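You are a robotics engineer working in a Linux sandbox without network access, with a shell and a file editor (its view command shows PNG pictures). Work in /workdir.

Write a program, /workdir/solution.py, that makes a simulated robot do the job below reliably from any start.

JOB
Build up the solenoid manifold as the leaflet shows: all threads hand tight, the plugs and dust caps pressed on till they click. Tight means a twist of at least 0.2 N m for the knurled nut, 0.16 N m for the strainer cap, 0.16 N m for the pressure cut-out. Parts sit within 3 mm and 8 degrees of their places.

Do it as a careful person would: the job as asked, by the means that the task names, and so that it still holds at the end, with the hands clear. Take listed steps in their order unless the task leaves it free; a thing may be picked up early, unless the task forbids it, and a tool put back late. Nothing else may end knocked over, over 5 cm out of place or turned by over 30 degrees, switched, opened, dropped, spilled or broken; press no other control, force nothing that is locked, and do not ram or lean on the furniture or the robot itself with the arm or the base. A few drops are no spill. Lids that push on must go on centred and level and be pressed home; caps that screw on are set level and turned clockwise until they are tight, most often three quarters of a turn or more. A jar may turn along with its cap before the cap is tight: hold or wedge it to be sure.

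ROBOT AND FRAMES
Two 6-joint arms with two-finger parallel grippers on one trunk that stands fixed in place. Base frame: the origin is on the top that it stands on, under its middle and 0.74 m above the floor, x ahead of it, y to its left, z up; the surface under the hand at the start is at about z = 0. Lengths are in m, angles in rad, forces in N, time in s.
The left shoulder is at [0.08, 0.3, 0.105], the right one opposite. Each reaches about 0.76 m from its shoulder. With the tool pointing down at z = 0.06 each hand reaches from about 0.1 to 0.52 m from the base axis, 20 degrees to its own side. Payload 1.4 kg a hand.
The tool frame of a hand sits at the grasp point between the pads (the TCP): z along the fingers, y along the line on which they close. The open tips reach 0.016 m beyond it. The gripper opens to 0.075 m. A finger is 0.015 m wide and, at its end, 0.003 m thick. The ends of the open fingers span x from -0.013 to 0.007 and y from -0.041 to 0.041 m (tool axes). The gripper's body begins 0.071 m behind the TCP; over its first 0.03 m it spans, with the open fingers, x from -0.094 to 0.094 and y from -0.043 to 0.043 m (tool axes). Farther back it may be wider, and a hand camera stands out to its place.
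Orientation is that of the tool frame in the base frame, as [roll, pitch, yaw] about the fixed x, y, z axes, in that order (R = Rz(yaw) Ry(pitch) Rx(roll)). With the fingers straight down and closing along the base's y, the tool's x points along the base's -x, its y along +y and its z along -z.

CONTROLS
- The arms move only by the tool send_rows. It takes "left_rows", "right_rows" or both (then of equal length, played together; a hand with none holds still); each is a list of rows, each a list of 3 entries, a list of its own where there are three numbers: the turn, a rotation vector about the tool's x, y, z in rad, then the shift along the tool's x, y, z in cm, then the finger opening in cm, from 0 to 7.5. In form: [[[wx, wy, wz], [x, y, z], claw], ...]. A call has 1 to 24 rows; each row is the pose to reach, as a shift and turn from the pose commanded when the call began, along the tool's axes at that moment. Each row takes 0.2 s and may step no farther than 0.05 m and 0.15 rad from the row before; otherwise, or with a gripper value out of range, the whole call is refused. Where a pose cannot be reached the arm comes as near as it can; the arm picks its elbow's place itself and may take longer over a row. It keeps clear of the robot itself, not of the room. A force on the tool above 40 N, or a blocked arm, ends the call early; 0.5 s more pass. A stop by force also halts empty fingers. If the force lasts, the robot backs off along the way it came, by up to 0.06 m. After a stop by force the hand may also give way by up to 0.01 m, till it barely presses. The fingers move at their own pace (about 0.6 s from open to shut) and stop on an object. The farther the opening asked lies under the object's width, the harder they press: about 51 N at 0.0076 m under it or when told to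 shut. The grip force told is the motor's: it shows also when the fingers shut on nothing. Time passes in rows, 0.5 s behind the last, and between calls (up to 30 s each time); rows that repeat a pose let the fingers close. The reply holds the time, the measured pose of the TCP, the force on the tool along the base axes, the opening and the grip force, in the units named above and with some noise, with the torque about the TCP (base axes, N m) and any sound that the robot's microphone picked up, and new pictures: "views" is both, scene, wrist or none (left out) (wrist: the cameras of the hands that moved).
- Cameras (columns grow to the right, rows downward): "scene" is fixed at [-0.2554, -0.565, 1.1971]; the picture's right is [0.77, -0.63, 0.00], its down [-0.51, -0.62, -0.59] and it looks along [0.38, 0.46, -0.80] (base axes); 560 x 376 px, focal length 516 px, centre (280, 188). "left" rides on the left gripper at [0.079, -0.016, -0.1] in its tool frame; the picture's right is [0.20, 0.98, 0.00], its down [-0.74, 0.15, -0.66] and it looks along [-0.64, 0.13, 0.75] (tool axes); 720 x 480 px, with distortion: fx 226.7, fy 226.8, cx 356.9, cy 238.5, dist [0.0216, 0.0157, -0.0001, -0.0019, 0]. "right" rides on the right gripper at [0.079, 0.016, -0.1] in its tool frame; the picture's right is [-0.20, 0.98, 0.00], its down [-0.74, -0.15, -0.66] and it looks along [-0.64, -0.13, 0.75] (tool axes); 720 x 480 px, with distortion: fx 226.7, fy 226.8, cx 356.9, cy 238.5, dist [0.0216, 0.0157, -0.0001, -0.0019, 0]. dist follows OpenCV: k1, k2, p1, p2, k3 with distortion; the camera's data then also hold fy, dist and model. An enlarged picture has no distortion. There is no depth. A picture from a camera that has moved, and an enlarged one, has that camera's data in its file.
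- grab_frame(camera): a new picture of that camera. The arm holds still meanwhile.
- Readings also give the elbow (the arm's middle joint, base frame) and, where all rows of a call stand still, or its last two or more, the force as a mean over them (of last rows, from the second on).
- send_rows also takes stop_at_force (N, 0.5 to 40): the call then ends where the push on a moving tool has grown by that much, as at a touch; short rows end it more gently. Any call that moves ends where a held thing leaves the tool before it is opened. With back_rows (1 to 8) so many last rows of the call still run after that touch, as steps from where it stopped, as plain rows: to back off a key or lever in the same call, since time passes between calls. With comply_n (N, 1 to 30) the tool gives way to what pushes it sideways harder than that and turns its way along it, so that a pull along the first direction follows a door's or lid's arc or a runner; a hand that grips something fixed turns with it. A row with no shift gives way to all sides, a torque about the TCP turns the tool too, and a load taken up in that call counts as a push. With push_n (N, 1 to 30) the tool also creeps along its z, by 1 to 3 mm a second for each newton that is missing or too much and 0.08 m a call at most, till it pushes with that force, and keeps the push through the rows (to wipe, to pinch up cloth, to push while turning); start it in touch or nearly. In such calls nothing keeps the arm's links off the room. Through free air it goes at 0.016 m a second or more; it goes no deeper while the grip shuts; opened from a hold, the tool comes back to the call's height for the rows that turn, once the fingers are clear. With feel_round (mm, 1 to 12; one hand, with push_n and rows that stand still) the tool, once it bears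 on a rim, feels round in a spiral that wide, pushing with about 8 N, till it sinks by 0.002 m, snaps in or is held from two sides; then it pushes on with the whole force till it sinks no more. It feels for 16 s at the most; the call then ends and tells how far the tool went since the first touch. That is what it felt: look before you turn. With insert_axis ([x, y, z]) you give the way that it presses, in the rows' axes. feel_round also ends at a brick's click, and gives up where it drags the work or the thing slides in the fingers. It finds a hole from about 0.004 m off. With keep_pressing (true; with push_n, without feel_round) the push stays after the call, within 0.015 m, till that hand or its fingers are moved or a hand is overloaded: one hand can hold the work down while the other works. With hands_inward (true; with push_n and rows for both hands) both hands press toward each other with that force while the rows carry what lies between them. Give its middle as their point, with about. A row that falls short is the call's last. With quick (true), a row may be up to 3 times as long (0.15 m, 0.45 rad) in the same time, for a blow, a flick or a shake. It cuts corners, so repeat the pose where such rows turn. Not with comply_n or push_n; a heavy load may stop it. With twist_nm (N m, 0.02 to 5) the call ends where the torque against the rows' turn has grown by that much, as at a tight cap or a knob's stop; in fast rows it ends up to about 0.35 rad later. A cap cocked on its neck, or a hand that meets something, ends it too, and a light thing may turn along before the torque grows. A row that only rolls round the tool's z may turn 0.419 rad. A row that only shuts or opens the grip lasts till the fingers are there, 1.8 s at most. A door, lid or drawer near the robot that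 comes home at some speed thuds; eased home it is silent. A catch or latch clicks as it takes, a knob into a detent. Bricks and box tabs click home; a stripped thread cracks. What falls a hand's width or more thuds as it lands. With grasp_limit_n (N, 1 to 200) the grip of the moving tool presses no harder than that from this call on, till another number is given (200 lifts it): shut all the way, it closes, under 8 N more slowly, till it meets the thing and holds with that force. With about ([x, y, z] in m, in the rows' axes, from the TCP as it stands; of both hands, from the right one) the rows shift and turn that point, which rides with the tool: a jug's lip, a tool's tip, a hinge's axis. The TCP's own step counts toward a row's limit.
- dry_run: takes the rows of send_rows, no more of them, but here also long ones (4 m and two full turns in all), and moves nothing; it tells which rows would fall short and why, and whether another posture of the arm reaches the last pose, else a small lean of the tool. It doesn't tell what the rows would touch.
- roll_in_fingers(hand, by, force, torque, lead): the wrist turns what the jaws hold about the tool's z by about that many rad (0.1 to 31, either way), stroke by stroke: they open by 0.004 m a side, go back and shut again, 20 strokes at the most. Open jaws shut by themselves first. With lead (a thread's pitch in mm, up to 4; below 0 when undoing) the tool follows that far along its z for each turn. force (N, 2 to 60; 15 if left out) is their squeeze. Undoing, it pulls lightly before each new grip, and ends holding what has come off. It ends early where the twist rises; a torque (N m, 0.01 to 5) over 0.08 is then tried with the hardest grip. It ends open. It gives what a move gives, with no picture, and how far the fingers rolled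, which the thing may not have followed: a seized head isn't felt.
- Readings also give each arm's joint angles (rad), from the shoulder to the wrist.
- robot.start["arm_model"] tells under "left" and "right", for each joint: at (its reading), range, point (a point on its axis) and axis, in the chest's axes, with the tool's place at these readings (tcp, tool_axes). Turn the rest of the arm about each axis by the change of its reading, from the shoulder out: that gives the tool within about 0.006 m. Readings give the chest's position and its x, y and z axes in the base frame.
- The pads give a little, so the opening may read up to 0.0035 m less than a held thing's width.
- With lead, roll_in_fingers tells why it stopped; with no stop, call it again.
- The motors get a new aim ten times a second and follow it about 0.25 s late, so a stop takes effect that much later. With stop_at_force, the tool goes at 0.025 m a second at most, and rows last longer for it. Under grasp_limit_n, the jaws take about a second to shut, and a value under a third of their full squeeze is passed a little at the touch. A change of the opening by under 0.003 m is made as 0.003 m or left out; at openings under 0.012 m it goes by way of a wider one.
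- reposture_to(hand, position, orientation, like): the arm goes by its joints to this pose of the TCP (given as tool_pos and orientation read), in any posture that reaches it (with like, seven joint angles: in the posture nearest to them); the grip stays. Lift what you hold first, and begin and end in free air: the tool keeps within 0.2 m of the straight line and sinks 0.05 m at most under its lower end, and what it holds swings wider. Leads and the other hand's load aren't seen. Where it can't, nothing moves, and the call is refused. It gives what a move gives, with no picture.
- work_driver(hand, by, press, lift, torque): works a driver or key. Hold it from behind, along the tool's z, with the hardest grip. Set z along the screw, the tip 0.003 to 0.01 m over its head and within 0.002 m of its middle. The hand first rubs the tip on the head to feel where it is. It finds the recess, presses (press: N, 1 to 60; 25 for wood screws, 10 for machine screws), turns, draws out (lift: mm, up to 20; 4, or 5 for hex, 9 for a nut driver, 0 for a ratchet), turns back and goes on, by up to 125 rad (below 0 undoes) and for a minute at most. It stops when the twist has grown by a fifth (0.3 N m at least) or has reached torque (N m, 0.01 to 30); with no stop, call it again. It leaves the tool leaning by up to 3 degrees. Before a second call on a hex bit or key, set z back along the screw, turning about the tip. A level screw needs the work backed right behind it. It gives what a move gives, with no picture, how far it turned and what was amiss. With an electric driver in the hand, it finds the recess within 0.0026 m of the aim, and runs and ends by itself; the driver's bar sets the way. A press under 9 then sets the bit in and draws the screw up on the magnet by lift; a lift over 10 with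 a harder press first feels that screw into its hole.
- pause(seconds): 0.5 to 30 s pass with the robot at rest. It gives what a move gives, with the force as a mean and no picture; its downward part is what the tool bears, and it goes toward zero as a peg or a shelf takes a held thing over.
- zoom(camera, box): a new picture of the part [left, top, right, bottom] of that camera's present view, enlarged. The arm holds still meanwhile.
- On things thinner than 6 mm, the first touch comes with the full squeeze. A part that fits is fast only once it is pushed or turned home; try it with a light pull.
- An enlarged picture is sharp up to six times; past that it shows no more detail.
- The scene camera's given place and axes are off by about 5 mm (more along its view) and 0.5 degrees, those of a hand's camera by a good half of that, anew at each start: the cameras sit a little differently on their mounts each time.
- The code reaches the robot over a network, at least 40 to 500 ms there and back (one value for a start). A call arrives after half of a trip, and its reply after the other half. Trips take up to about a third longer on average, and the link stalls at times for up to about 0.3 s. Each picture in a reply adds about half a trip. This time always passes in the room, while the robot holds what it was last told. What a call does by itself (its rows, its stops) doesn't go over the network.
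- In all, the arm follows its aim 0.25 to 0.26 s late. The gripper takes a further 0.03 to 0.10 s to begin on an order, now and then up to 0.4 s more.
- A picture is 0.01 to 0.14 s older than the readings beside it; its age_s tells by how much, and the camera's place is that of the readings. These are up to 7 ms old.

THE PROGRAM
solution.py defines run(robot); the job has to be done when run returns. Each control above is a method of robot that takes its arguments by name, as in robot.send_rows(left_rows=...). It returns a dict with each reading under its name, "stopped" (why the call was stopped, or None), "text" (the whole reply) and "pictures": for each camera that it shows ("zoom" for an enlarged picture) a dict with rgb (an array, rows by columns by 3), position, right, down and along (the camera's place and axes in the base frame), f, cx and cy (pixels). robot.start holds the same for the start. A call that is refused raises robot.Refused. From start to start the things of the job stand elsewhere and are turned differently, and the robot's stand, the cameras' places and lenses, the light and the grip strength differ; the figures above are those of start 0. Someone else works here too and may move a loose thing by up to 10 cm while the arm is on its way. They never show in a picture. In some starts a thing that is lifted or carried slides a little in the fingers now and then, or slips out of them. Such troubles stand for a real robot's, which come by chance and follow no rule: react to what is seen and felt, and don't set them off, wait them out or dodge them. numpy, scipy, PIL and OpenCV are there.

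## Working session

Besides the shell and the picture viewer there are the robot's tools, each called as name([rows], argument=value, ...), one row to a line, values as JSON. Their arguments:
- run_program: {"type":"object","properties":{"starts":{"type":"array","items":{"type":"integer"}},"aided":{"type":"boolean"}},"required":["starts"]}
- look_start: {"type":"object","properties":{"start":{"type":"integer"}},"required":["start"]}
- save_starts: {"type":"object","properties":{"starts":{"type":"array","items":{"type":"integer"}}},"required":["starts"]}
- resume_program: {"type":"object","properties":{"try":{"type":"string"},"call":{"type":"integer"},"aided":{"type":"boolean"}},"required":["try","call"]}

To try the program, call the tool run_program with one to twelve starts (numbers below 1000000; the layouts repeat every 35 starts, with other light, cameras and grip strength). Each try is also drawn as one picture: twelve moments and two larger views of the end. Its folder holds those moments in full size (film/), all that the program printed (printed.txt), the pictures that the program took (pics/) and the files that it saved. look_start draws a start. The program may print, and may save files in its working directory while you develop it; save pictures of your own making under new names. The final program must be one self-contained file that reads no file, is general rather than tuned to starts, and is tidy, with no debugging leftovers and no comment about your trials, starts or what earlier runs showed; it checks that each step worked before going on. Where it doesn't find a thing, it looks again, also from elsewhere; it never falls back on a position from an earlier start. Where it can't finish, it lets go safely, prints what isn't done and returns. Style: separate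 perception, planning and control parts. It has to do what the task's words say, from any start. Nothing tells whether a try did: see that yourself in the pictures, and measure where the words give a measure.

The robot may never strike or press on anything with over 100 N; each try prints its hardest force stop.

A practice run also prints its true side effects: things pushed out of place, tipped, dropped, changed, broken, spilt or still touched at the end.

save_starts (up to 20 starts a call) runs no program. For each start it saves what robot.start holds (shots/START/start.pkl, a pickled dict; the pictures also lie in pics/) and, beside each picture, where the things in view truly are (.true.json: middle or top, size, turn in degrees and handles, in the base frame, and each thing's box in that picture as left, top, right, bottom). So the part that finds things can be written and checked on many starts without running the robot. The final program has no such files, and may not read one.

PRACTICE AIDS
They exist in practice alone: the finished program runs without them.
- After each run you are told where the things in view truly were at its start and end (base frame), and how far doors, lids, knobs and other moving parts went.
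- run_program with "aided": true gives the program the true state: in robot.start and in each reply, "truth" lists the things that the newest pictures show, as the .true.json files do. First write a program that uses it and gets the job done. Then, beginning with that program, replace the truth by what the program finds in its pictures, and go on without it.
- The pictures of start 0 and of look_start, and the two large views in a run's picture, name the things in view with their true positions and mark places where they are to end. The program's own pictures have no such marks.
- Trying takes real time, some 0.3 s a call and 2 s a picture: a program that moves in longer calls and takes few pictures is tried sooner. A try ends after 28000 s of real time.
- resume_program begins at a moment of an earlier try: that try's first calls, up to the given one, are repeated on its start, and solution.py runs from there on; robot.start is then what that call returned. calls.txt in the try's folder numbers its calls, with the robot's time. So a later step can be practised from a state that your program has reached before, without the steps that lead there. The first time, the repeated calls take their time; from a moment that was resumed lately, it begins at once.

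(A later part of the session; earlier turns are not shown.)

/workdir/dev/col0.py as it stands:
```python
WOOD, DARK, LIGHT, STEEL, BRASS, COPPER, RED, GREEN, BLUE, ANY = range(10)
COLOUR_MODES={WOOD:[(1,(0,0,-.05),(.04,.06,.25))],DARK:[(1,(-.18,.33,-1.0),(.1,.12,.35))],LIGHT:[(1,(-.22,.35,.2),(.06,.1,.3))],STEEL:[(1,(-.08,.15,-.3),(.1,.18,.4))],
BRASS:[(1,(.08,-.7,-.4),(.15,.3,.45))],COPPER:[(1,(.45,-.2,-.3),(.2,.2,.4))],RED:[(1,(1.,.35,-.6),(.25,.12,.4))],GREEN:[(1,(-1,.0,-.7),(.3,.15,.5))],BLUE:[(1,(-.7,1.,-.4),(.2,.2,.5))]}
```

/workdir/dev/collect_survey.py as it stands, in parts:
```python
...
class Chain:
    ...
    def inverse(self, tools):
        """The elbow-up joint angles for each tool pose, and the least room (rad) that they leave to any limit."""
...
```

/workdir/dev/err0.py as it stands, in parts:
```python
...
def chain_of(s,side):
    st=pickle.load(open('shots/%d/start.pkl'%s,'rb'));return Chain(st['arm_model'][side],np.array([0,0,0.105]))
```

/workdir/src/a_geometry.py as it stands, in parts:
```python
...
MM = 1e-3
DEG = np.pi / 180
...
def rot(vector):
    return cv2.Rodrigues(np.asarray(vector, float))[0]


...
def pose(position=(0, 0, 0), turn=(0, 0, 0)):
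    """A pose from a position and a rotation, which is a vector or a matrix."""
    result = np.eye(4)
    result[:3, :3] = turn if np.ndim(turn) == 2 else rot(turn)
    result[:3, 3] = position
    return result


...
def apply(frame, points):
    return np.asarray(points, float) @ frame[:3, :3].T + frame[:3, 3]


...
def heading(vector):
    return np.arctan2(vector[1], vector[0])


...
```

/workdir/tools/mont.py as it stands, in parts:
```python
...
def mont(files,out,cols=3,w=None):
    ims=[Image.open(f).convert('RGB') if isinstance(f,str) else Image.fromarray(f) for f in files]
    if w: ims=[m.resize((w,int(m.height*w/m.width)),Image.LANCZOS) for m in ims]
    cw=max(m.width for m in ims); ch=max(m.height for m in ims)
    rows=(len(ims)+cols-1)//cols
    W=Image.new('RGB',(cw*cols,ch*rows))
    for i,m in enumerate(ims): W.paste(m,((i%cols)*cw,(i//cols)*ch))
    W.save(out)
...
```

```bash
cd /workdir; for f in dev/lib1.py dev/man1.py dev/parts1.py dev/ba1.py dev/err0.py dev/common1.py tools/mont.py; do echo "#### $f"; cat $f; done; ls /tmp/*.py; cat /tmp/t3.py
```

```text
#### dev/lib1.py
import sys,pickle,time,json,glob,os
sys.path.insert(0,'/workdir/tools')
from mont import mont
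for f in ('src/head.py','src/a_geometry.py','src/c_kinematics.py','dev/col0.py','src/d_vision.py'): exec(compile(open('/workdir/'+f).read(),f,'exec'))
exec(open('/workdir/dev/ba1.py').read())
exec(open('/workdir/dev/man1.py').read())
#### dev/man1.py
MP=dict(pitch=72,xe=184.9,yf=-30,yb=84.5,zpl=8,zpipe=30.2,rpipe=6.8,bx=15.5,by=14.2,bz0=14.7,bz1=43.6,bev=1.5,hexr=13.6,hz1=50.2,rp=7.0,zsh=97.3,rt=5.9,ztc=106.8,rtop=5.1,zp=108.1,
 tx=13.3,ty0=19.7,ty1=22.5,tz0=36.7,tz1=73.7,rb=5.8,ry=6.7,yy0=65.7,yy1=77,xh=148,rh=14.7,zhs=75.4,rht=12.6,zhc=87,rhtop=11.7,zh=88,rhi=10.86,ys=62,rs=7.66,rsi=6.5,zs=67.9,
 nr=11.2,nz0=16.3,nz1=45.9,n2r=7,n2z0=59,n2z1=65.1,n3r=5.4,n3z=73.8,n3top=3.5,zn=76.1,xb=110,yb1=-17.4,yb2=70,rbolt=4.6,zb=14.7,lx=44.7,ly0=-24.6,ly1=-12.1,px=14,py0=47.7,py1=73,cx=6.2,cy=14.2,cz=36.3)
def manifold(p,key=None):
    g=G(p)
    s=[block((-g.xe,g.xe),(g.yf,g.yb),(0,g.zpl),DARK,g.pbev),rod(g.rpipe,-g.xh,g.xh,COPPER,at=(0,0,g.zpipe),axis=X),
       block((-g.lx,g.lx),(g.ly0,g.ly1),(g.zpl,g.zpl+.1),LIGHT)]
    for x in (-g.pitch,0,g.pitch):
        s+=[block((-g.bx,g.bx),(-g.by,g.by),(g.bz0,g.bz1),BRASS,g.bev,at=(x,0,0)),
            rod(g.hexr,g.bz1,g.hz1,BRASS,at=(x,0,0),sides=6,phase=np.pi/6),
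            rod(g.rp,g.hz1,g.zsh,STEEL,at=(x,0,0)),lathe([(g.rt,g.zsh),(g.rt,g.ztc),(g.rtop,g.zp)],STEEL,at=(x,0,0)),
            block((-g.tx,g.tx),(g.ty0,g.ty1),(g.tz0,g.tz1),STEEL,at=(x,0,0)),
            rod(g.rb,0,g.yy0,COPPER,at=(x,0,g.zpipe),axis=Y),rod(g.ry,g.yy0,g.yy1,BRASS,at=(x,0,g.zpipe),axis=Y)]
    h=(-g.xh,0,0);n=(g.xh,0,0)
    s+=[rod(g.rh,g.zpl,g.zhs,BRASS,at=h),lathe([(g.rht,g.zhs),(g.rht,g.zhc),(g.rhtop,g.zh)],BRASS,at=h),rod(g.rhi,g.zh-1,g.zh+.05,ANY,at=h),
        rod(g.nr,g.nz0,g.nz1,BRASS,at=n,sides=6,phase=0),rod(4,g.nz1,g.n2z0,COPPER,at=n),rod(g.n2r,g.n2z0,g.n2z1,BRASS,at=n,sides=6,phase=0),
        lathe([(g.n3r,g.n2z1),(g.n3r,g.n3z),(g.n3top,g.zn)],BRASS,at=n)]
    for k,c in ((-1,RED),(1,BLUE)):
        x=k*g.xh
        s+=[rod(g.rs,0,g.ys-8,COPPER,at=(x,0,g.zpipe),axis=Y),rod(g.rs,g.zpipe+8,g.zs,COPPER,at=(x,g.ys,0)),rod(g.rsi,g.zs-1,g.zs+.05,ANY,at=(x,g.ys,0)),
            rod(g.rs,-8,8,COPPER,at=(x,g.ys-5,g.zpipe+5),axis=unit(Y+Z),sharp=False),
            block((x-g.px,x+g.px),(g.py0,g.py1),(g.zpl,g.zpl+.1),c),
            block((-g.cx,g.cx),(-g.cy,g.cy),(g.zpl,g.cz),COPPER,at=(k*g.xb,0,0))]
        s+=[rod(g.rbolt,g.zpl,g.zb,STEEL,at=(k*g.xb,y,0),sides=6) for y in (g.yb1,g.yb2)]
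    return s
FINGER=[(15.8,-4.4,0,2.7),(2.6,-15.9,0,5.3),(-10.3,-26.9,.7,7.2),(-35.6,-51,2.4,17.9),(-52.4,-75,4.1,25.7)]
@functools.cache
def fingers(gap):
    out=[]
    for s in (-1,1):
        R=np.array([[(6.3,s*(gap/2+i),z),(6.3,s*(gap/2+o),z),(b,s*(gap/2+o),z),(b,s*(gap/2+i),z)] for z,b,i,o in FINGER])*MM
        out+=[Solid(R[i:i+2],DARK) for i in range(len(R)-1)]
    return Shape(out)
PALM=Shape([block((-100,8),(-66,66),(-90,-50),ANY)])
def mount_of(st,side,LL):
    M=[]
    for l in LL:
        if l.get('side')!=side: continue
        v=View(l['pic']);v.camera=inv(tool_pose(l['read'],side))@v.camera
        f=fit(v,Body(fingers(round(l['read'][side+'_grip_width']*1000,1)),np.eye(4)),[Body(PALM,np.eye(4))],spread_of(3*MM,0.15*DEG,about=v.eye),40*v.f/230/1.5)
        if f.count>100: M.append((f.quality,inv(f.frame)@v.camera))
    M.sort(key=lambda m:-m[0]);M=M[:max(1,len(M)//2)]
    if not M: return None
    d=np.array([difference(m[1],M[0][1]) for m in M]);print(side,'mount q',[round(m[0],2) for m in M],'sd',d.std(0)*1000)
    return nudged(M[0][1],np.median(d,0))
#### dev/parts1.py
def ring(p,c=None): g=G(p);return tube(g.ri,g.ro,0,g.h,DARK)
def nut(p,c=None): g=G(p);return [lathe([(g.r,0),(g.r,g.c1),(g.r1,g.h)],BRASS),rod(g.ri,g.h-1,g.h+.05,ANY)]
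def scap(p,c=None): g=G(p);return [lathe([(g.r,0),(g.r,g.c1),(g.r1,g.h)],BRASS)]
def dcap(p,c=RED): g=G(p);return [lathe([(g.r,0),(g.r,g.c1),(g.r1,g.h)],c)]
def strainer(p,c=None): g=G(p);return [rod(g.r,0,g.c1,STEEL),rod(g.r1,g.c1,g.h,STEEL),rod(g.r1,g.h,g.h+.02,LIGHT),rod(g.ri,g.h-1,g.h+.05,DARK)]
def cut(p,c=None): g=G(p);return [rod(g.rh,0,g.z1,BRASS,sharp=False),lathe([(g.rs0,g.z1),(g.rs,g.z1b),(g.rs,g.z2)],STEEL),rod(g.rr,g.z2,g.z3,RED),lathe([(g.r,g.z3),(g.r,g.z4),(g.r1,g.z5)],LIGHT),rod(g.ri,g.z5,g.h,DARK)]
def coil(p,c=GREEN):
    g=G(p);s=[block((-g.w,g.w),(-g.d,g.d),(0,g.h),c),rod(g.ro,g.h-1,g.h+.05,LIGHT),rod(g.ri,g.h-1,g.h+.1,ANY),block((-g.lx,g.lx),(-g.d-.05,0),(g.lz0,g.lz1),LIGHT),
     block((-g.sx,g.sx),(-g.sy,-g.d),(g.sz0,g.sz),c)]
    for xs,ys in (((-g.ox,-g.ix),(-g.oy,g.oy)),((g.ix,g.ox),(-g.oy,g.oy)),((-g.ox,g.ox),(g.iy,g.oy)),((-g.ox,g.ox),(-g.oy,-g.iy))): s.append(block(xs,ys,(g.sz,g.oz),DARK,at=(0,-g.yc,0)))
    return s
def plug(p,c=None):
    g=G(p);return [block((-g.bx,g.bx),(-g.by,g.by),(0,g.z1),DARK),block((-g.w,g.w),(-g.d0,g.d1),(g.z1,g.h),LIGHT,g.bev),
       rod(g.rh,g.d0,g.y1,LIGHT,at=(0,0,g.gz),axis=-Y,sides=6,phase=g.ph/57.3),lathe([(g.rg,g.y1),(g.rg,g.y2b),(g.rg1,g.y2)],DARK,at=(0,0,g.gz),axis=-Y)]
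PP=dict(ring=dict(ri=7.3,ro=11.5,h=8),nut=dict(r=13.3,c1=14.5,r1=12,h=16,ri=6),scap=dict(r=17.7,c1=25,r1=15.7,h=27),dcap=dict(r=10.6,c1=15,r1=9.7,h=16),
 strainer=dict(r=9.8,c1=42,r1=10,h=48,ri=8),cut=dict(rh=8.6,z1=10,rs0=11,rs=12,z1b=11,z2=17,rr=12.8,z3=21.5,r=12.8,z4=43,r1=11,z5=45.3,ri=7.5,h=46),
 coil=dict(w=19,d=19,h=40,ro=12.5,ri=7.22,lx=14.1,lz0=25.9,lz1=33.3,sx=13.4,sy=51.9,sz0=0.4,sz=9.9,ox=13.33,oy=10.33,ix=11.25,iy=8.22,oz=20.9,yc=39),
 plug=dict(bx=10,by=7,z1=10,w=12.5,d0=12.5,d1=12.5,h=36,bev=2,rh=7.5,y1=18,gz=22,ph=0,rg=6.5,y2b=24.5,rg1=5.8,y2=25.5))
#### dev/ba1.py
np.set_printoptions(precision=4,suppress=True,linewidth=170)
def tool_pose(r,s): return pose(r[s+'_tool_pos'],Rotation.from_euler('xyz',r[s+'_orientation']).as_matrix())
def show(p): return 'dict('+', '.join('%s=%.2f'%kv for kv in p.items())+')'
G=lambda p:type('g',(),p)
def overlay(view,bodies,scale=1.0,others=(),box=None,gain=1):
    im=cv2.resize(cv2.convertScaleAbs(view.rgb,alpha=gain),None,fx=scale,fy=scale,interpolation=cv2.INTER_CUBIC)
    for k,b in enumerate(bodies):
        o=Outline(view,b,[c for c in bodies if c is not b]+list(others),2000)
        for u in o.pixels:
            x,y=np.round((u+.5)*scale-.5).astype(int); im[y,x]=(0,255,255) if k%2==0 else (255,0,255)
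    if box is not None: im=im[max(0,int(box[1]*scale)):int(box[3]*scale),max(0,int(box[0]*scale)):int(box[2]*scale)]
    return im
def bundle(obs,build,params,psig,frames,sched=(8,6,4,3,3,3),verbose=True):
    """obs: list of (view, key for build, index into frames, others); frames: list of [frame in view's world, prior frame, cov]; build(params,key)->solids"""
    free=list(psig);p0=dict(params);n=len(free);N=n+6*len(frames)
    for reach in sched:
        cache={};rows=[]
        for v,key,fi,others in obs:
            if key not in cache:
                B=build(params,key);D=[]
                for k in free:
                    q=dict(params);q[k]+=0.02;D.append((np.concatenate([s.corners for s in build(q,key)])-Shape(B).corners)/0.02)
                cache[key]=(Shape(B),np.array(D))
            S,D=cache[key];T=frames[fi][0]
            o=Outline(v,Body(S,T),others,1500)
            if len(o.points)<3: continue
            off,w=o.offsets(reach);Jb=o.gradient(T)
            st=np.r_[0,np.cumsum([len(s.corners) for s in S.solids])];eye=apply(inv(T),v.eye)
            E=np.concatenate([s.edges[s.outline(eye)]+st[k] for k,s in enumerate(S.solids) if s.sharp])
            a,b=S.corners[E[:,0]],S.corners[E[:,1]];d=b-a
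            lam=np.clip(((o.points[:,None]-a)*d).sum(2)/((d*d).sum(1)+1e-16),0,1);e=np.linalg.norm(a+lam[...,None]*d-o.points[:,None],axis=2).argmin(1);lam=lam[np.arange(len(e)),e][:,None]
            Jp=((D[:,E[e,0]]*(1-lam)+D[:,E[e,1]]*lam)*(Jb[:,:3]@T[:3,:3])).sum(2).T if n else np.zeros((len(e),0))
            rows.append((np.c_[Jp,Jb],np.r_[np.arange(n),n+6*fi+np.arange(6)],off,w))
        x=np.zeros(N)
        for it in range(5):
            H=np.zeros((N,N));g=np.zeros(N)
            for i,k in enumerate(free): H[i,i]=psig[k]**-2;g[i]=-(params[k]-p0[k])*H[i,i]
            for i,(T,T0,C) in enumerate(frames):
                s=slice(n+6*i,n+6*i+6);H[s,s]=np.linalg.inv(C);g[s]=-H[s,s]@difference(T,T0)
            for J,ix,off,w in rows:
                W=0.3*w/(1+((off-J@x[ix])/max(0.8,reach/3))**2)**2
                H[np.ix_(ix,ix)]+=J.T@(J*W[:,None]);g[ix]+=J.T@(W*off)
            x=np.linalg.solve(H,g)
        for i,k in enumerate(free): params[k]+=x[i]
        for i,f in enumerate(frames): f[0]=nudged(f[0],x[n+6*i:n+6*i+6])
        r=np.concatenate([off-J@x[ix] for J,ix,off,w in rows]);w=np.concatenate([a[3] for a in rows])
        if verbose: print('reach',reach,'n',len(r),'inl',(w*(np.abs(r)<1)).mean().round(3),'med',np.median(np.abs(r)).round(2))
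    return dict(zip(free,np.sqrt(np.diag(np.linalg.inv(H)))[:n].round(2)))
#### dev/err0.py
from scipy.optimize import least_squares
def torques(c,q):
    P,A,T=c.lines(q)
    ms=[(1,1.5,(P[1]+P[2])/2),(2,1.0,(P[2]+P[3])/2),(3,.45,(P[3]+P[4])/2),(4,.4,P[5]),(5,.75,apply(T,[-.035,0,-.085]))]
    return np.array([sum(m*A[j]@np.cross(p-P[j],-9.81*Z) for k,m,p in ms if k>=j) for j in range(6)])
def chain_of(s,side):
    st=pickle.load(open('shots/%d/start.pkl'%s,'rb'));return Chain(st['arm_model'][side],np.array([0,0,0.105]))
#### dev/common1.py
import pickle,time
LOG=[]
def tool_pose(r,s): return pose(r[s+'_tool_pos'],Rotation.from_euler('xyz',r[s+'_orientation']).as_matrix())
DOWN=np.diag([-1,1,-1.])
def down(yaw,tilt=0,side=0): return rot([0,0,yaw])@rot([0,-tilt,0])@rot([side,0,0])@DOWN
class H:
    def __init__(s,robot,side):
        s.r=robot;s.s=side;s.last=robot.start;s.c=Chain(robot.start['arm_model'][side],np.array([0,0,0.105]))
        s.cmd=tool_pose(robot.start,side);s.g=7.5
        p=robot.start['pictures'][side]; s.mount=inv(s.cmd)@pose(p['position'],Rotation.from_matrix(np.array([p['right'],p['down'],p['along']]).T).as_matrix());s.p0=p
    def q(s): return s.c.inverse(s.cmd)[0][0]
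    def play(s,poses,hold=1,**kw):
        poses=list(poses)+[poses[-1]]*hold
        while poses:
            part,poses=poses[:20],poses[20:]
            rows=[[list(rotvec(inv(s.cmd)@T)),list(100*(inv(s.cmd)@T)[:3,3]),s.g] for T in part]
            s.last=s.r.send_rows(**{s.s+'_rows':rows},**kw);s.cmd=part[-1]
            if s.last['stopped'] or 'out of reach' in s.last['text']:
                s.cmd=tool_pose(s.last,s.s);print('STOP',s.last['stopped'],s.last['text'][-300:]);break
        return s.last
    def joint(s,q,**kw):
        q0=s.q()
        for n in range(1,99):
            P=s.c.forward(q0+np.linspace(0,1,n+1)[:,None]*(q-q0))
            d=np.array([difference(a,b) for a,b in zip(P[1:],P[:-1])])
            if np.linalg.norm(d[:,:3],axis=1).max()<0.045 and np.linalg.norm(d[:,3:],axis=1).max()<0.145: break
        return s.play(P[1:],**kw)
    def go(s,T,**kw):
        q,room=s.c.inverse(T)
        if room[0]<0.02: print('unreachable',T[:3,3]);return None
        return s.joint(q[0],**kw)
    def line(s,T,step=0.03,**kw):
        d=difference(T,s.cmd);n=int(max(1,np.ceil(np.linalg.norm(d[:3])/step),np.ceil(np.linalg.norm(d[3:])/0.14)))
        return s.play([nudged(s.cmd,d*k/n) for k in range(1,n+1)],**kw)
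    def shot(s,name,box=None):
        r=s.r.grab_frame(camera=s.s) if box is None else s.r.zoom(camera=s.s,box=[float(b) for b in box])
        p=r['pictures'][s.s if box is None else 'zoom']
        LOG.append(dict(name=name,side=s.s,pic=p,truth=r.get('truth'),read={k:v for k,v in s.last.items() if k!='pictures'},cmd=s.cmd))
    def aim(s,name,P,w):
        l=apply(inv(s.cmd@s.mount),P);c=np.clip(s.p0['f']*l[:2]/l[2]+[357,238],[w/2,w/3],[720-w/2,480-w/3])
        s.shot(name,[c[0]-w/2,c[1]-w/3,c[0]+w/2,c[1]+w/3])
def scene_zoom(robot,name,P,w=93,**kw):
    p=robot.start['pictures']['scene'];d=np.array(P)-p['position']; z=d@p['along'];h=w*376/560
    c=np.clip([p['cx']+p['f']*(d@p['right'])/z,p['cy']+p['f']*(d@p['down'])/z],[w/2,h/2],[560-w/2,376-h/2])
    r=robot.zoom(camera='scene',box=[c[0]-w/2,c[1]-h/2,c[0]+w/2,c[1]+h/2]); LOG.append(dict(name=name,pic=r['pictures']['zoom'],truth=r.get('truth'),**kw))
def tiles(robot,name,read):
    for j in range(3):
        for i in range(3):
            r=robot.zoom(camera='scene',box=[i*560/3,j*376/3,(i+1)*560/3,(j+1)*376/3]); LOG.append(dict(name='%s%d'%(name,3*j+i),pic=r['pictures']['zoom'],truth=r.get('truth'),read={k:v for k,v in read.items() if k!='pictures'}))
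def save(robot): pickle.dump((robot.start,LOG),open('log.pkl','wb'))
#### tools/mont.py
import sys
from PIL import Image
def mont(files,out,cols=3,w=None):
    ims=[Image.open(f).convert('RGB') if isinstance(f,str) else Image.fromarray(f) for f in files]
    if w: ims=[m.resize((w,int(m.height*w/m.width)),Image.LANCZOS) for m in ims]
    cw=max(m.width for m in ims); ch=max(m.height for m in ims)
    rows=(len(ims)+cols-1)//cols
    W=Image.new('RGB',(cw*cols,ch*rows))
    for i,m in enumerate(ims): W.paste(m,((i%cols)*cw,(i//cols)*ch))
    W.save(out)
if __name__=='__main__':
    mont(sys.argv[4:],sys.argv[1],int(sys.argv[2]),int(sys.argv[3]) or None)
/tmp/fing.py
/tmp/t.py
/tmp/t2.py
/tmp/t3.py
/tmp/t4.py
exec(open('/workdir/dev/lib1.py').read());exec(open('/workdir/dev/err0.py').read())
V=pickle.load(open('dev/views2.pkl','rb'));MF=pickle.load(open('dev/manifolds.pkl','rb'))
CH={sd:chain_of(0,sd) for sd in('left','right')}
names=['off']*6+['comp']*6+['bt']*3+['br']*3+['mt']*3+['mr']*3+['len']*2+['gear']*6
base=np.r_[[.04]*6,0.0001,.002,.002,.01,.01,.01,[.002]*3,[.005]*3,[.001]*3,[.003]*3,.002,.002,[.01]*6];n=len(base)
def model(o,x):
    p=x[3+n*(o['side']=='right'):][:n];c=CH[o['side']]
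    q=o['qq']+p[:6]+p[6:12]*o['tau']+p[26:32]*(o['qq']-[0,.4,1.3,1.3,1.57,0]);P,A,T=c.lines(q)
    T=shifted(T,p[24]*unit(P[2]-P[1])+p[25]*unit(P[3]-P[2]))
    B=pose([*c.base,0]);return B@pose(p[12:15],p[15:18])@inv(B)@T@pose(p[18:21],p[21:24])
res_all={}
for use in (['off'],['off','comp'],['off','comp','bt'],['off','comp','br'],['off','comp','mt','mr'],['off','comp','len'],['off','comp','gear'],list(set(names))):
    R=[];XS={}
    for s in (0,2,7,9):
        W=[o for o in V if o['s']==s]
        sig=np.r_[.02,.02,.05,np.tile(base,2)];mask=np.r_[[True]*3,np.tile([k in use for k in names],2)]
        man=lambda x:nudged(pose([*MF[s][:2,3],0],Z*heading(MF[s][:,0])),np.r_[x[:2],0,0,0,x[2]])
        def full(y): x=np.zeros(len(sig));x[mask]=y*sig[mask];return x
        def res(y): x=full(y);return np.concatenate([difference(man(x)@inv(o['frame'])@o['T'],model(o,x))/np.repeat([.0005,.002],3) for o in W]+[y])
        r=least_squares(res,np.zeros(mask.sum()),loss='soft_l1',max_nfev=12);R.append(r.fun[:6*len(W)].reshape(-1,6)*np.repeat([.5,.002/DEG],3));XS[s]=(full(r.x),man(full(r.x)))
    R=np.concatenate(R);print(use,np.sqrt((R**2).mean(0)),np.median(np.abs(R),0))
for s,(x,m) in XS.items():
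    print(s,m[:2,3],heading(m[:,0])/DEG)
    for k in (0,1): print('   ',(x[3+n*k:][:n]/base).round(1))
pickle.dump(XS,open('dev/err.pkl','wb'))
```

View /workdir/start0/pics/000_scene.png

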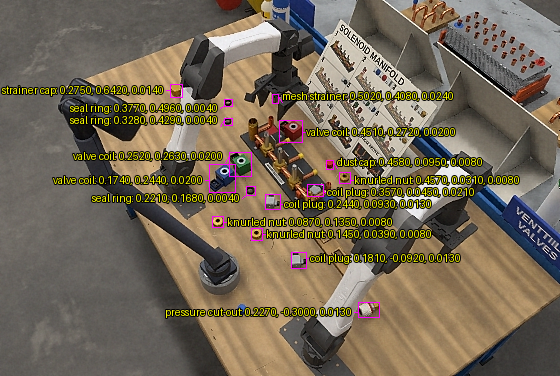

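```bash
cd /workdir; ls shots/0 shots/0/pics; python3 -c "
import json,pickle
d=json.load(open('shots/0/pics/000_scene.true.json'))
print(d if not isinstance(d,list) else '\n'.join(map(str,d)))
s=pickle.load(open('shots/0/start.pkl','rb'))
print(s.keys()); print(s['arm_model']['left']); print(s['text'])
"; ls runs/008_start0 runs/008_start0/pics | head -60
```

```text
shots/0:
pics
start.pkl

shots/0/pics:
000_left.json
000_left.png
000_left.true.json
000_right.json
000_right.png
000_right.true.json
000_scene.json
000_scene.png
000_scene.true.json
{'time_s': 0.0, 'things': [{'name': 'seal ring', 'centre': [0.221, 0.168, 0.004], 'size': [0.023, 0.023, 0.008], 'yaw': 94.0, 'tilt': 0, 'foot_top_z': [0.0, 0.008], 'box': [246, 186, 255, 195]}, {'name': 'valve coil', 'centre': [0.174, 0.244, 0.02], 'size': [0.038, 0.071, 0.04], 'yaw': -83.0, 'tilt': 0, 'foot_top_z': [0.0, 0.04], 'box': [209, 164, 235, 192]}, {'name': 'seal ring', 'centre': [0.328, 0.429, 0.004], 'size': [0.023, 0.023, 0.008], 'yaw': 26.0, 'tilt': 0, 'foot_top_z': [0.0, 0.008], 'box': [224, 118, 232, 125]}, {'name': 'valve coil', 'centre': [0.252, 0.263, 0.02], 'size': [0.038, 0.071, 0.04], 'yaw': 174.0, 'tilt': 0, 'foot_top_z': [0.0, 0.04], 'box': [229, 152, 251, 176]}, {'name': 'seal ring', 'centre': [0.377, 0.496, 0.004], 'size': [0.023, 0.023, 0.008], 'yaw': 117.0, 'tilt': 0, 'foot_top_z': [0.0, 0.008], 'box': [224, 99, 232, 106]}, {'name': 'valve coil', 'centre': [0.451, 0.272, 0.02], 'size': [0.038, 0.071, 0.04], 'yaw': -176.0, 'tilt': 0, 'foot_top_z': [0.0, 0.04], 'box': [279, 120, 302, 142]}, {'name': 'mesh strainer', 'centre': [0.502, 0.408, 0.024], 'size': [0.02, 0.02, 0.048], 'yaw': 157.0, 'tilt': 0, 'foot_top_z': [0.0, 0.048], 'box': [272, 94, 278, 103]}, {'name': 'knurled nut', 'centre': [0.087, 0.135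, 0.008], 'size': [0.027, 0.027, 0.016], 'yaw': 127.0, 'tilt': 0, 'foot_top_z': [0.0, 0.016], 'box': [212, 216, 223, 227]}, {'name': 'coil plug', 'centre': [0.244, 0.093, 0.013], 'size': [0.025, 0.038, 0.036], 'yaw': -1.0, 'tilt': 90, 'foot_top_z': [0.0, 0.025], 'box': [265, 194, 280, 209]}, {'name': 'knurled nut', 'centre': [0.145, 0.039, 0.008], 'size': [0.027, 0.027, 0.016], 'yaw': -115.0, 'tilt': 0, 'foot_top_z': [0.0, 0.016], 'box': [251, 228, 262, 240]}, {'name': 'coil plug', 'centre': [0.357, 0.045, 0.021], 'size': [0.025, 0.038, 0.036], 'yaw': 24.0, 'tilt': 90, 'foot_top_z': [0.008, 0.033], 'box': [307, 184, 323, 196]}, {'name': 'knurled nut', 'centre': [0.457, 0.031, 0.008], 'size': [0.027, 0.027, 0.016], 'yaw': 108.0, 'tilt': 0, 'foot_top_z': [0.0, 0.016], 'box': [339, 172, 350, 183]}, {'name': 'coil plug', 'centre': [0.181, -0.092, 0.013], 'size': [0.025, 0.038, 0.036], 'yaw': 8.0, 'tilt': 90, 'foot_top_z': [0.0, 0.025], 'box': [291, 252, 306, 268]}, {'name': 'strainer cap', 'centre': [0.275, 0.642, 0.014], 'size': [0.036, 0.036, 0.027], 'yaw': -152.0, 'tilt': 0, 'foot_top_z': [0.0, 0.027], 'box': [170, 84, 182, 97]}, {'name': 'pressure cut-out', 'centre': [0.227, -0.3, 0.013], 'size': [0.026, 0.026, 0.046], 'yaw': -18.0, 'tilt': 90, 'foot_top_z': [0.0, 0.026], 'box': [358, 302, 379, 317]}, {'name': 'dust cap', 'centre': [0.458, 0.095, 0.008], 'size': [0.022, 0.022, 0.016], 'yaw': -158.0, 'tilt': 0, 'foot_top_z': [0.0, 0.016], 'box': [326, 160, 333, 169]}]}
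dict_keys(['stopped', 'text', 'clock', 'left_tool_pos', 'left_orientation', 'left_contact_force', 'left_torque', 'left_grip_width', 'left_finger_force', 'left_joint angles', 'left_elbow', 'right_tool_pos', 'right_orientation', 'right_contact_force', 'right_torque', 'right_grip_width', 'right_finger_force', 'right_joint angles', 'right_elbow', 'chest position', 'chest axes', 'pictures', 'arm_model'])
{'at': [0.00785, 0.43878, 0.0, 1.32436, 1.39504, 1.56539, 0.00628], 'range': [[-2.58309, 3.01942], [-1.53589, 2.05949], [0.0, 0.0], [0.03491, 3.05433], [-1.53589, 1.53589], [0.03491, 3.10669], [-2.05949, 2.05949]], 'point': [[0.06, 0.3, -0.0409], [0.08, 0.2998, 0.0], [0.08, 0.2998, 0.0], [0.1922, 0.2989, 0.239], [0.4441, 0.297, 0.251], [0.4824, 0.2967, 0.1764], [0.4423, 0.2968, 0.1418]], 'axis': [[0.0, 0.0, -1.0], [0.0079, 1.0, 0.0], [0.0, 0.0, 0.0], [0.0079, 1.0, 0.0], [0.0079, 1.0, 0.0], [0.9998, -0.0079, -0.0168], [0.0168, 0.0052, 0.9998]], 'slides': [False, False, False, False, False, False, False], 'tcp': [0.3961, 0.2962, 0.0115], 'tool_axes': [[-0.9999, 0.0016, 0.0168], [0.0015, 1.0, -0.0052], [-0.0168, -0.0052, -0.9998]]}
clock: 0.0
left_tool_pos: [0.3962, 0.2963, 0.1165]
left_orientation: [-3.136, -0.017, 3.14]
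left_contact_force: [-0.2, -0.7, 0.4]
left_torque: [0.01, -0.03, 0.0]
left_grip_width: 0.075
left_finger_force: 0.2
left_joint angles: [0.009, 0.438, 0.0, 1.325, 1.395, 1.566, 0.007]
left_elbow: [0.1919, 0.299, 0.3441]
right_tool_pos: [0.3967, -0.2963, 0.1216]
right_orientation: [3.136, -0.026, -3.141]
right_contact_force: [1.5, 0.4, 0.5]
right_torque: [0.02, 0.0, -0.02]
right_grip_width: 0.075
right_finger_force: 0.0
right_joint angles: [0.007, 0.452, 0.0, 1.288, 1.428, 1.566, 0.007]
right_elbow: [0.1949, -0.2991, 0.343]
chest position: [0.0001, 0.0001, 0.1051]
chest axes: [[1.0, 0.0, 0.0], [0.0, 1.0, 0.0], [0.0, 0.0, 1.0]]
runs/008_start0:
calls.txt
film
film.png
log.pkl
pics
printed.txt
solution.py

runs/008_start0/pics:
000_left.json
000_left.png
000_right.json
000_right.png
000_scene.json
000_scene.png
001_zoom.json
001_zoom.png
002_zoom.json
002_zoom.png
003_zoom.json
003_zoom.png
004_zoom.json
004_zoom.png
005_zoom.json
005_zoom.png
006_zoom.json
006_zoom.png
007_zoom.json
007_zoom.png
008_zoom.json
008_zoom.png
009_zoom.json
009_zoom.png
015_zoom.json
015_zoom.png
016_zoom.json
016_zoom.png
017_zoom.json
017_zoom.png
019_zoom.json
019_zoom.png
020_zoom.json
020_zoom.png
021_zoom.json
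021_zoom.png
022_zoom.json
022_zoom.png
023_zoom.json
023_zoom.png
024_zoom.json
024_zoom.png
028_zoom.json
028_zoom.png
030_zoom.json
030_zoom.png
033_zoom.json
033_zoom.png
037_zoom.json
037_zoom.png
```

```bash
cd /workdir; ls runs/006_start0/pics/*.png runs/007_start0/pics/*.png runs/009_start0/pics/*.png| wc -l; python3 - <<'E'
import sys,glob
sys.path.insert(0,'tools')
from mont import mont
f=sorted(glob.glob('runs/008_start0/pics/0[1-3]*zoom.png'))
print(len(f));mont(f[:12],'/tmp/m1.png',3,520)
f=sorted(glob.glob('runs/007_start0/pics/*zoom.png'))+sorted(glob.glob('runs/009_start0/pics/*zoom.png'))
print(len(f));mont(f[::max(1,len(f)//20)][:20],'/tmp/m2.png',5,320)
E
```

```text
132
13
84
```

View /tmp/m1.png

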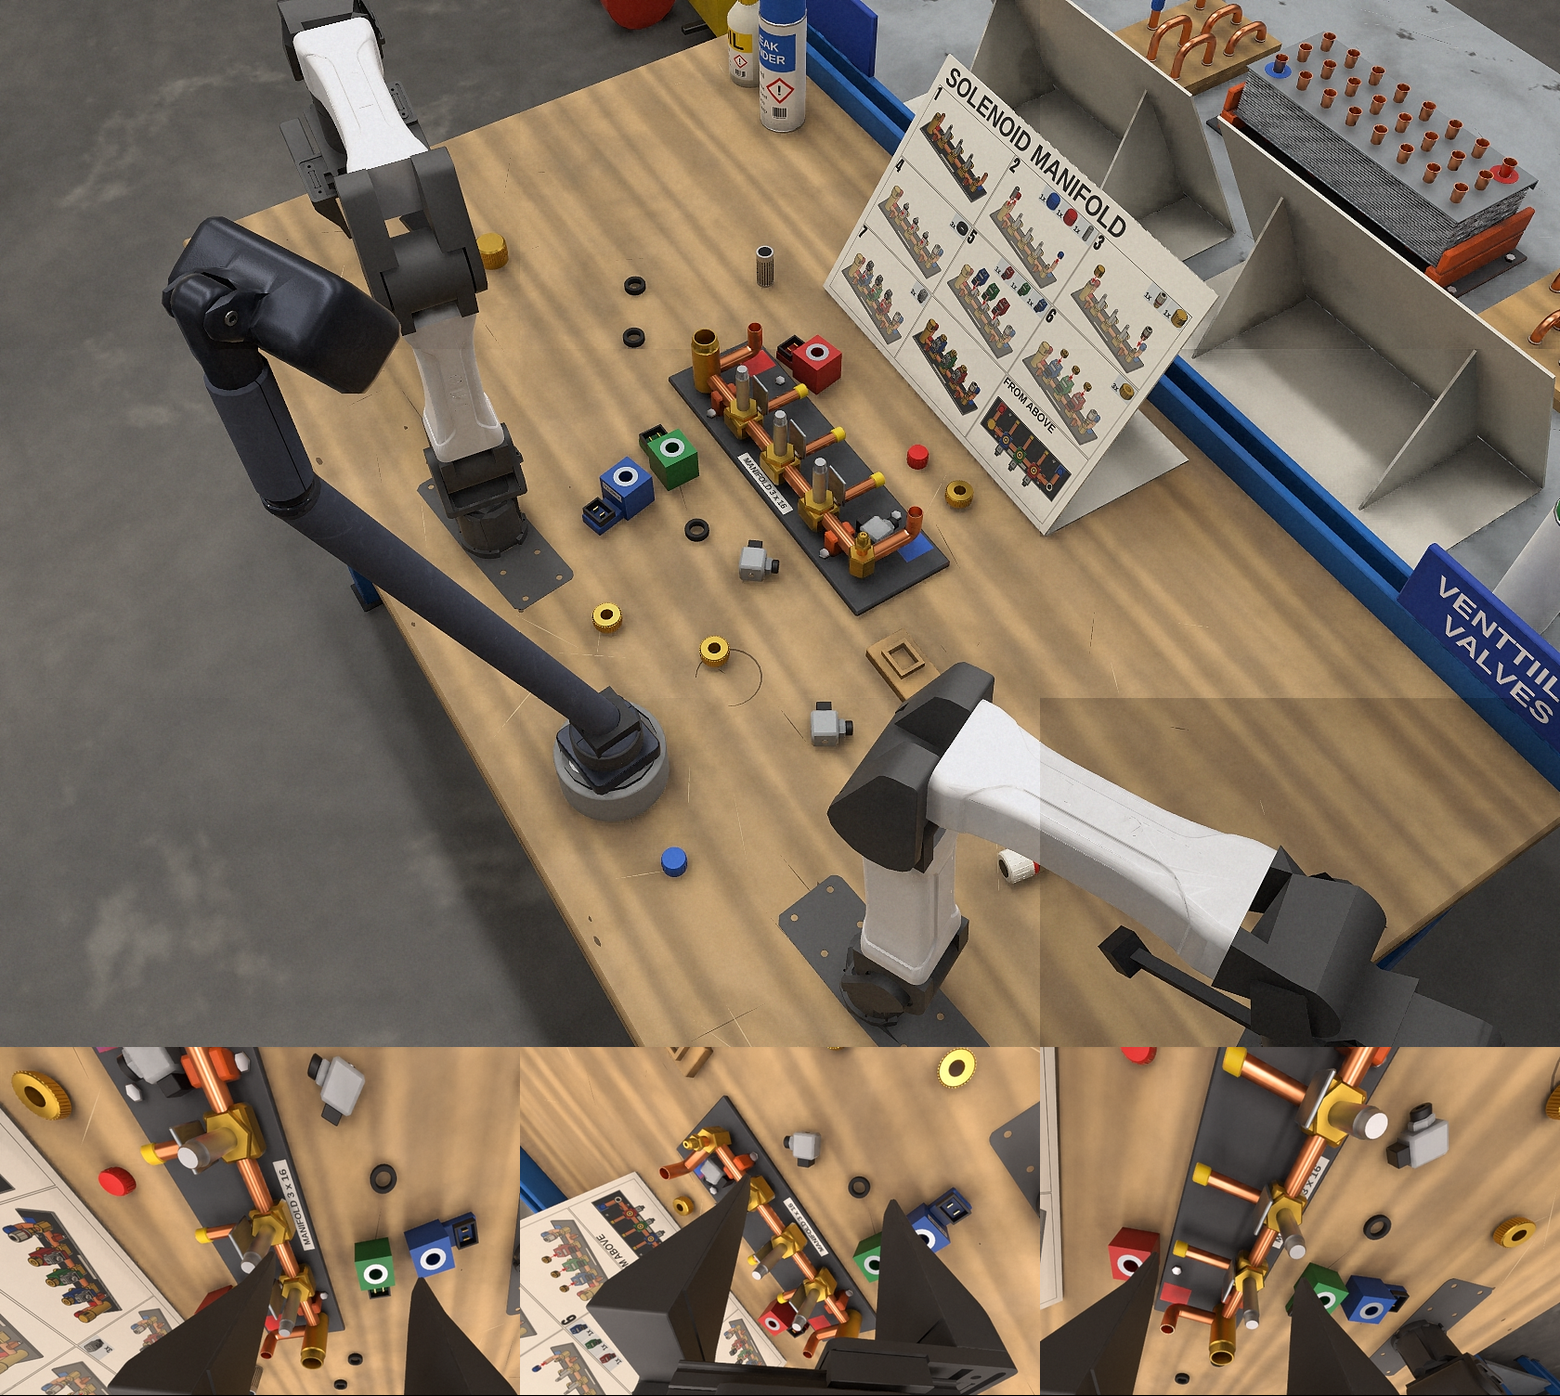

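View /tmp/m2.png

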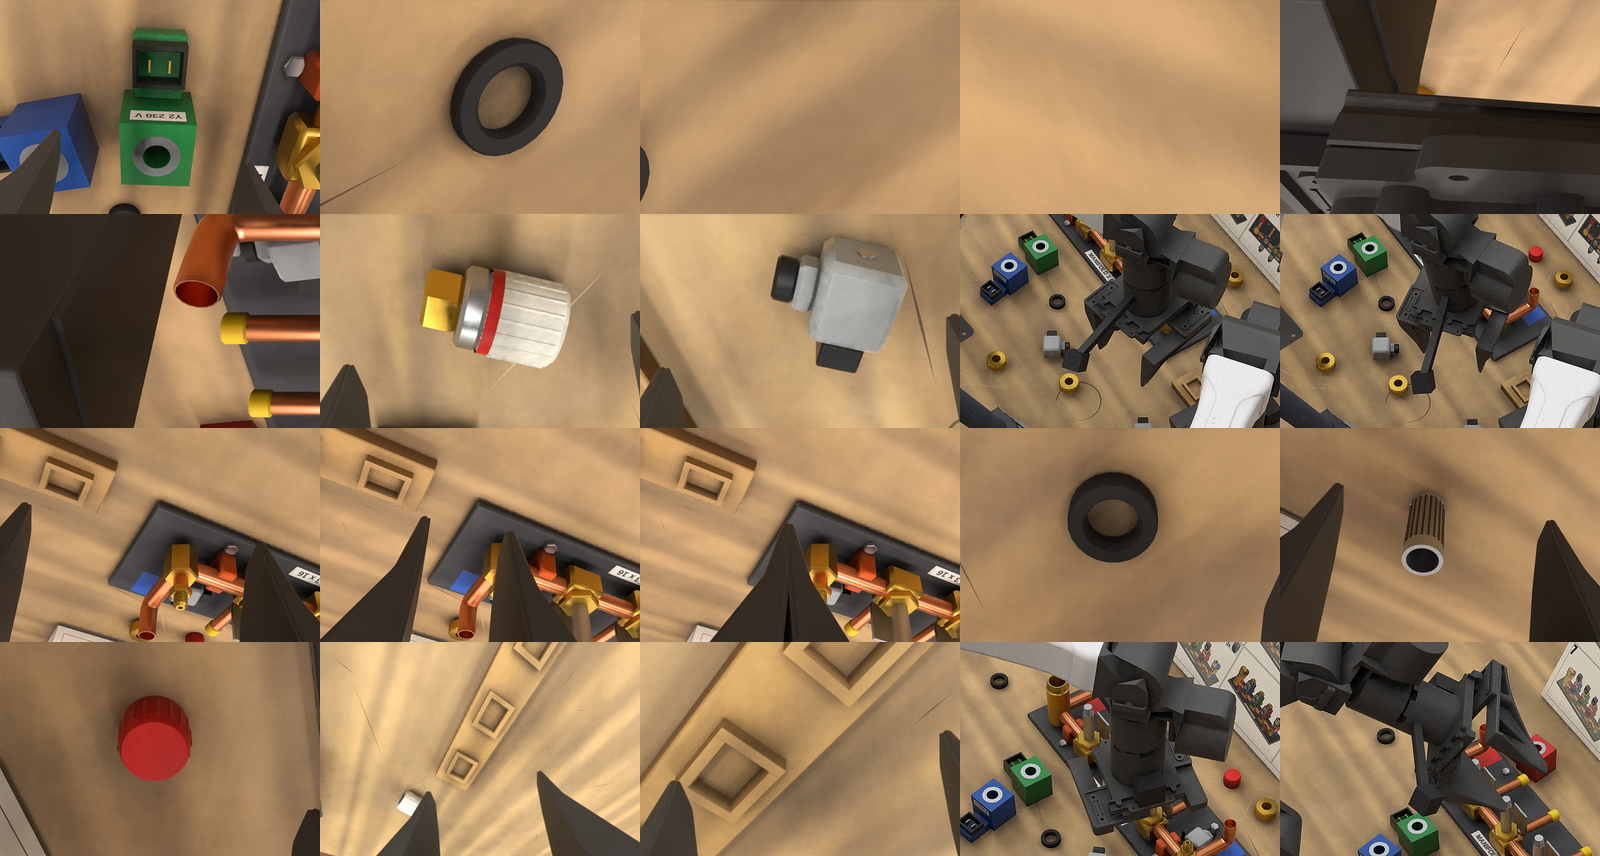

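```bash
cd /workdir; cat > /tmp/r.py <<'E'
exec(open('/workdir/dev/lib1.py').read());exec(open('/workdir/dev/err0.py').read())
MF=pickle.load(open('dev/manifolds.pkl','rb'))
CH={sd:chain_of(0,sd) for sd in('left','right')}
DOWN=np.diag([-1,1,-1.])
yaws=np.arange(-180,180,10)*DEG
for s in MF:
    M=MF[s];out=[]
    for name,p in (('scap',(-148,0,100)),('n1',(-72,0,125)),('n2',(0,0,125)),('n3',(72,0,125)),('cut',(148,0,115)),('dr',(-148,62,85)),('db',(148,62,85))):
        P=apply(M,np.array(p)*MM);r=[]
        for sd in CH:
            q,room=CH[sd].inverse(np.array([pose(P,rot(Z*y)@DOWN) for y in yaws]))
            r.append(int((room>0.03).sum()*10))
        out.append('%s %3d/%3d'%(name,*r))
    print('%2d'%s,M[:2,3].round(2),'%4d'%(heading(M[:,0])/DEG),' '.join(out))
c=CH['left'];print(c.points,c.axes,c.tool,c.limits,c.wrist)
E
python3 /tmp/r.py
```

```text
 0 [0.34 0.16]  -96 scap 250/  0 n1 250/  0 n2 240/  0 n3 250/  0 cut 240/140 dr 250/  0 db 140/100
 1 [0.34 0.1 ]  -99 scap 250/  0 n1 240/  0 n2 240/  0 n3 160/ 60 cut  60/240 dr 250/  0 db  10/240
 2 [0.35 0.22]  -94 scap 250/  0 n1 250/  0 n2 240/  0 n3 250/  0 cut 250/  0 dr 250/  0 db 240/  0
 3 [0.34 0.22]  -95 scap 250/  0 n1 250/  0 n2 250/  0 n3 250/  0 cut 250/  0 dr 250/  0 db 240/  0
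 4 [0.35 0.23]  -98 scap 240/  0 n1 250/  0 n2 250/  0 n3 240/  0 cut 250/  0 dr 250/  0 db 240/  0
 5 [0.32 0.26]  -97 scap 250/  0 n1 250/  0 n2 250/  0 n3 250/  0 cut 250/  0 dr 240/  0 db 250/  0
 6 [ 0.35 -0.25]  -80 scap   0/240 n1   0/250 n2   0/250 n3   0/240 cut   0/250 dr   0/250 db   0/240
 7 [ 0.32 -0.13]  -82 scap 250/240 n1  10/240 n2   0/250 n3   0/250 cut   0/240 dr 250/100 db   0/240
 8 [ 0.34 -0.07]  -87 scap 250/ 10 n1 100/ 80 n2   0/250 n3   0/250 cut   0/250 dr 240/  0 db   0/240
 9 [ 0.34 -0.05]  -74 scap 250/ 30 n1 140/ 80 n2   0/250 n3   0/250 cut   0/250 dr 240/  0 db   0/240
10 [ 0.35 -0.1 ]  -81 scap 240/ 90 n1  20/150 n2   0/240 n3   0/250 cut   0/250 dr 240/ 10 db   0/250
11 [0.37 0.21]  -97 scap 250/  0 n1 250/  0 n2 240/  0 n3 250/  0 cut 250/  0 dr 240/  0 db 180/  0
12 [0.39 0.27] -101 scap 240/  0 n1 240/  0 n2 240/  0 n3 250/  0 cut 250/  0 dr 140/  0 db 240/  0
13 [0.41 0.24] -122 scap 110/  0 n1 160/  0 n2 250/  0 n3 250/  0 cut 240/  0 dr  10/  0 db 240/  0
14 [ 0.31 -0.04]  -90 scap 250/  0 n1 240/ 60 n2  40/240 n3   0/250 cut   0/250 dr 250/  0 db   0/250
15 [0.36 0.11] -101 scap 250/  0 n1 250/  0 n2 250/  0 n3 140/  0 cut  60/240 dr 250/  0 db   0/240
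16 [0.37 0.16] -102 scap 250/  0 n1 250/  0 n2 240/  0 n3 240/  0 cut 140/ 90 dr 250/  0 db  80/100
17 [ 0.34 -0.12]  -82 scap 240/160 n1   0/240 n2   0/250 n3   0/250 cut   0/250 dr 250/ 60 db   0/240
18 [ 0.37 -0.22]  -84 scap   0/240 n1   0/240 n2   0/240 n3   0/250 cut   0/250 dr   0/210 db   0/250
19 [0.34 0.24] -101 scap 240/  0 n1 250/  0 n2 250/  0 n3 240/  0 cut 250/  0 dr 250/  0 db 240/  0
[[ 0.06    0.3     0.0641]
 [ 0.08    0.3     0.105 ]
 [ 0.08    0.2999  0.369 ]
 [ 0.0201  0.3     0.614 ]
 [-0.0194  0.3     0.6879]
 [ 0.0201  0.3     0.7232]] [[ 0.  0. -1.]
 [ 0.  1.  0.]
 [ 0.  1.  0.]
 [ 0.  1.  0.]
 [-1.  0.  0.]
 [-0. -0. -1.]] [[1.     0.     0.     0.0641]
 [0.     1.     0.     0.3   ]
 [0.     0.     1.     0.8543]
 [0.     0.     0.     1.    ]] [[-2.5831  3.0194]
 [-1.5359  2.0595]
 [ 0.0349  3.0543]
 [-1.5359  1.5359]
 [ 0.0349  3.1067]
 [-2.0595  2.0595]] [0.0201 0.3    0.6879]
```

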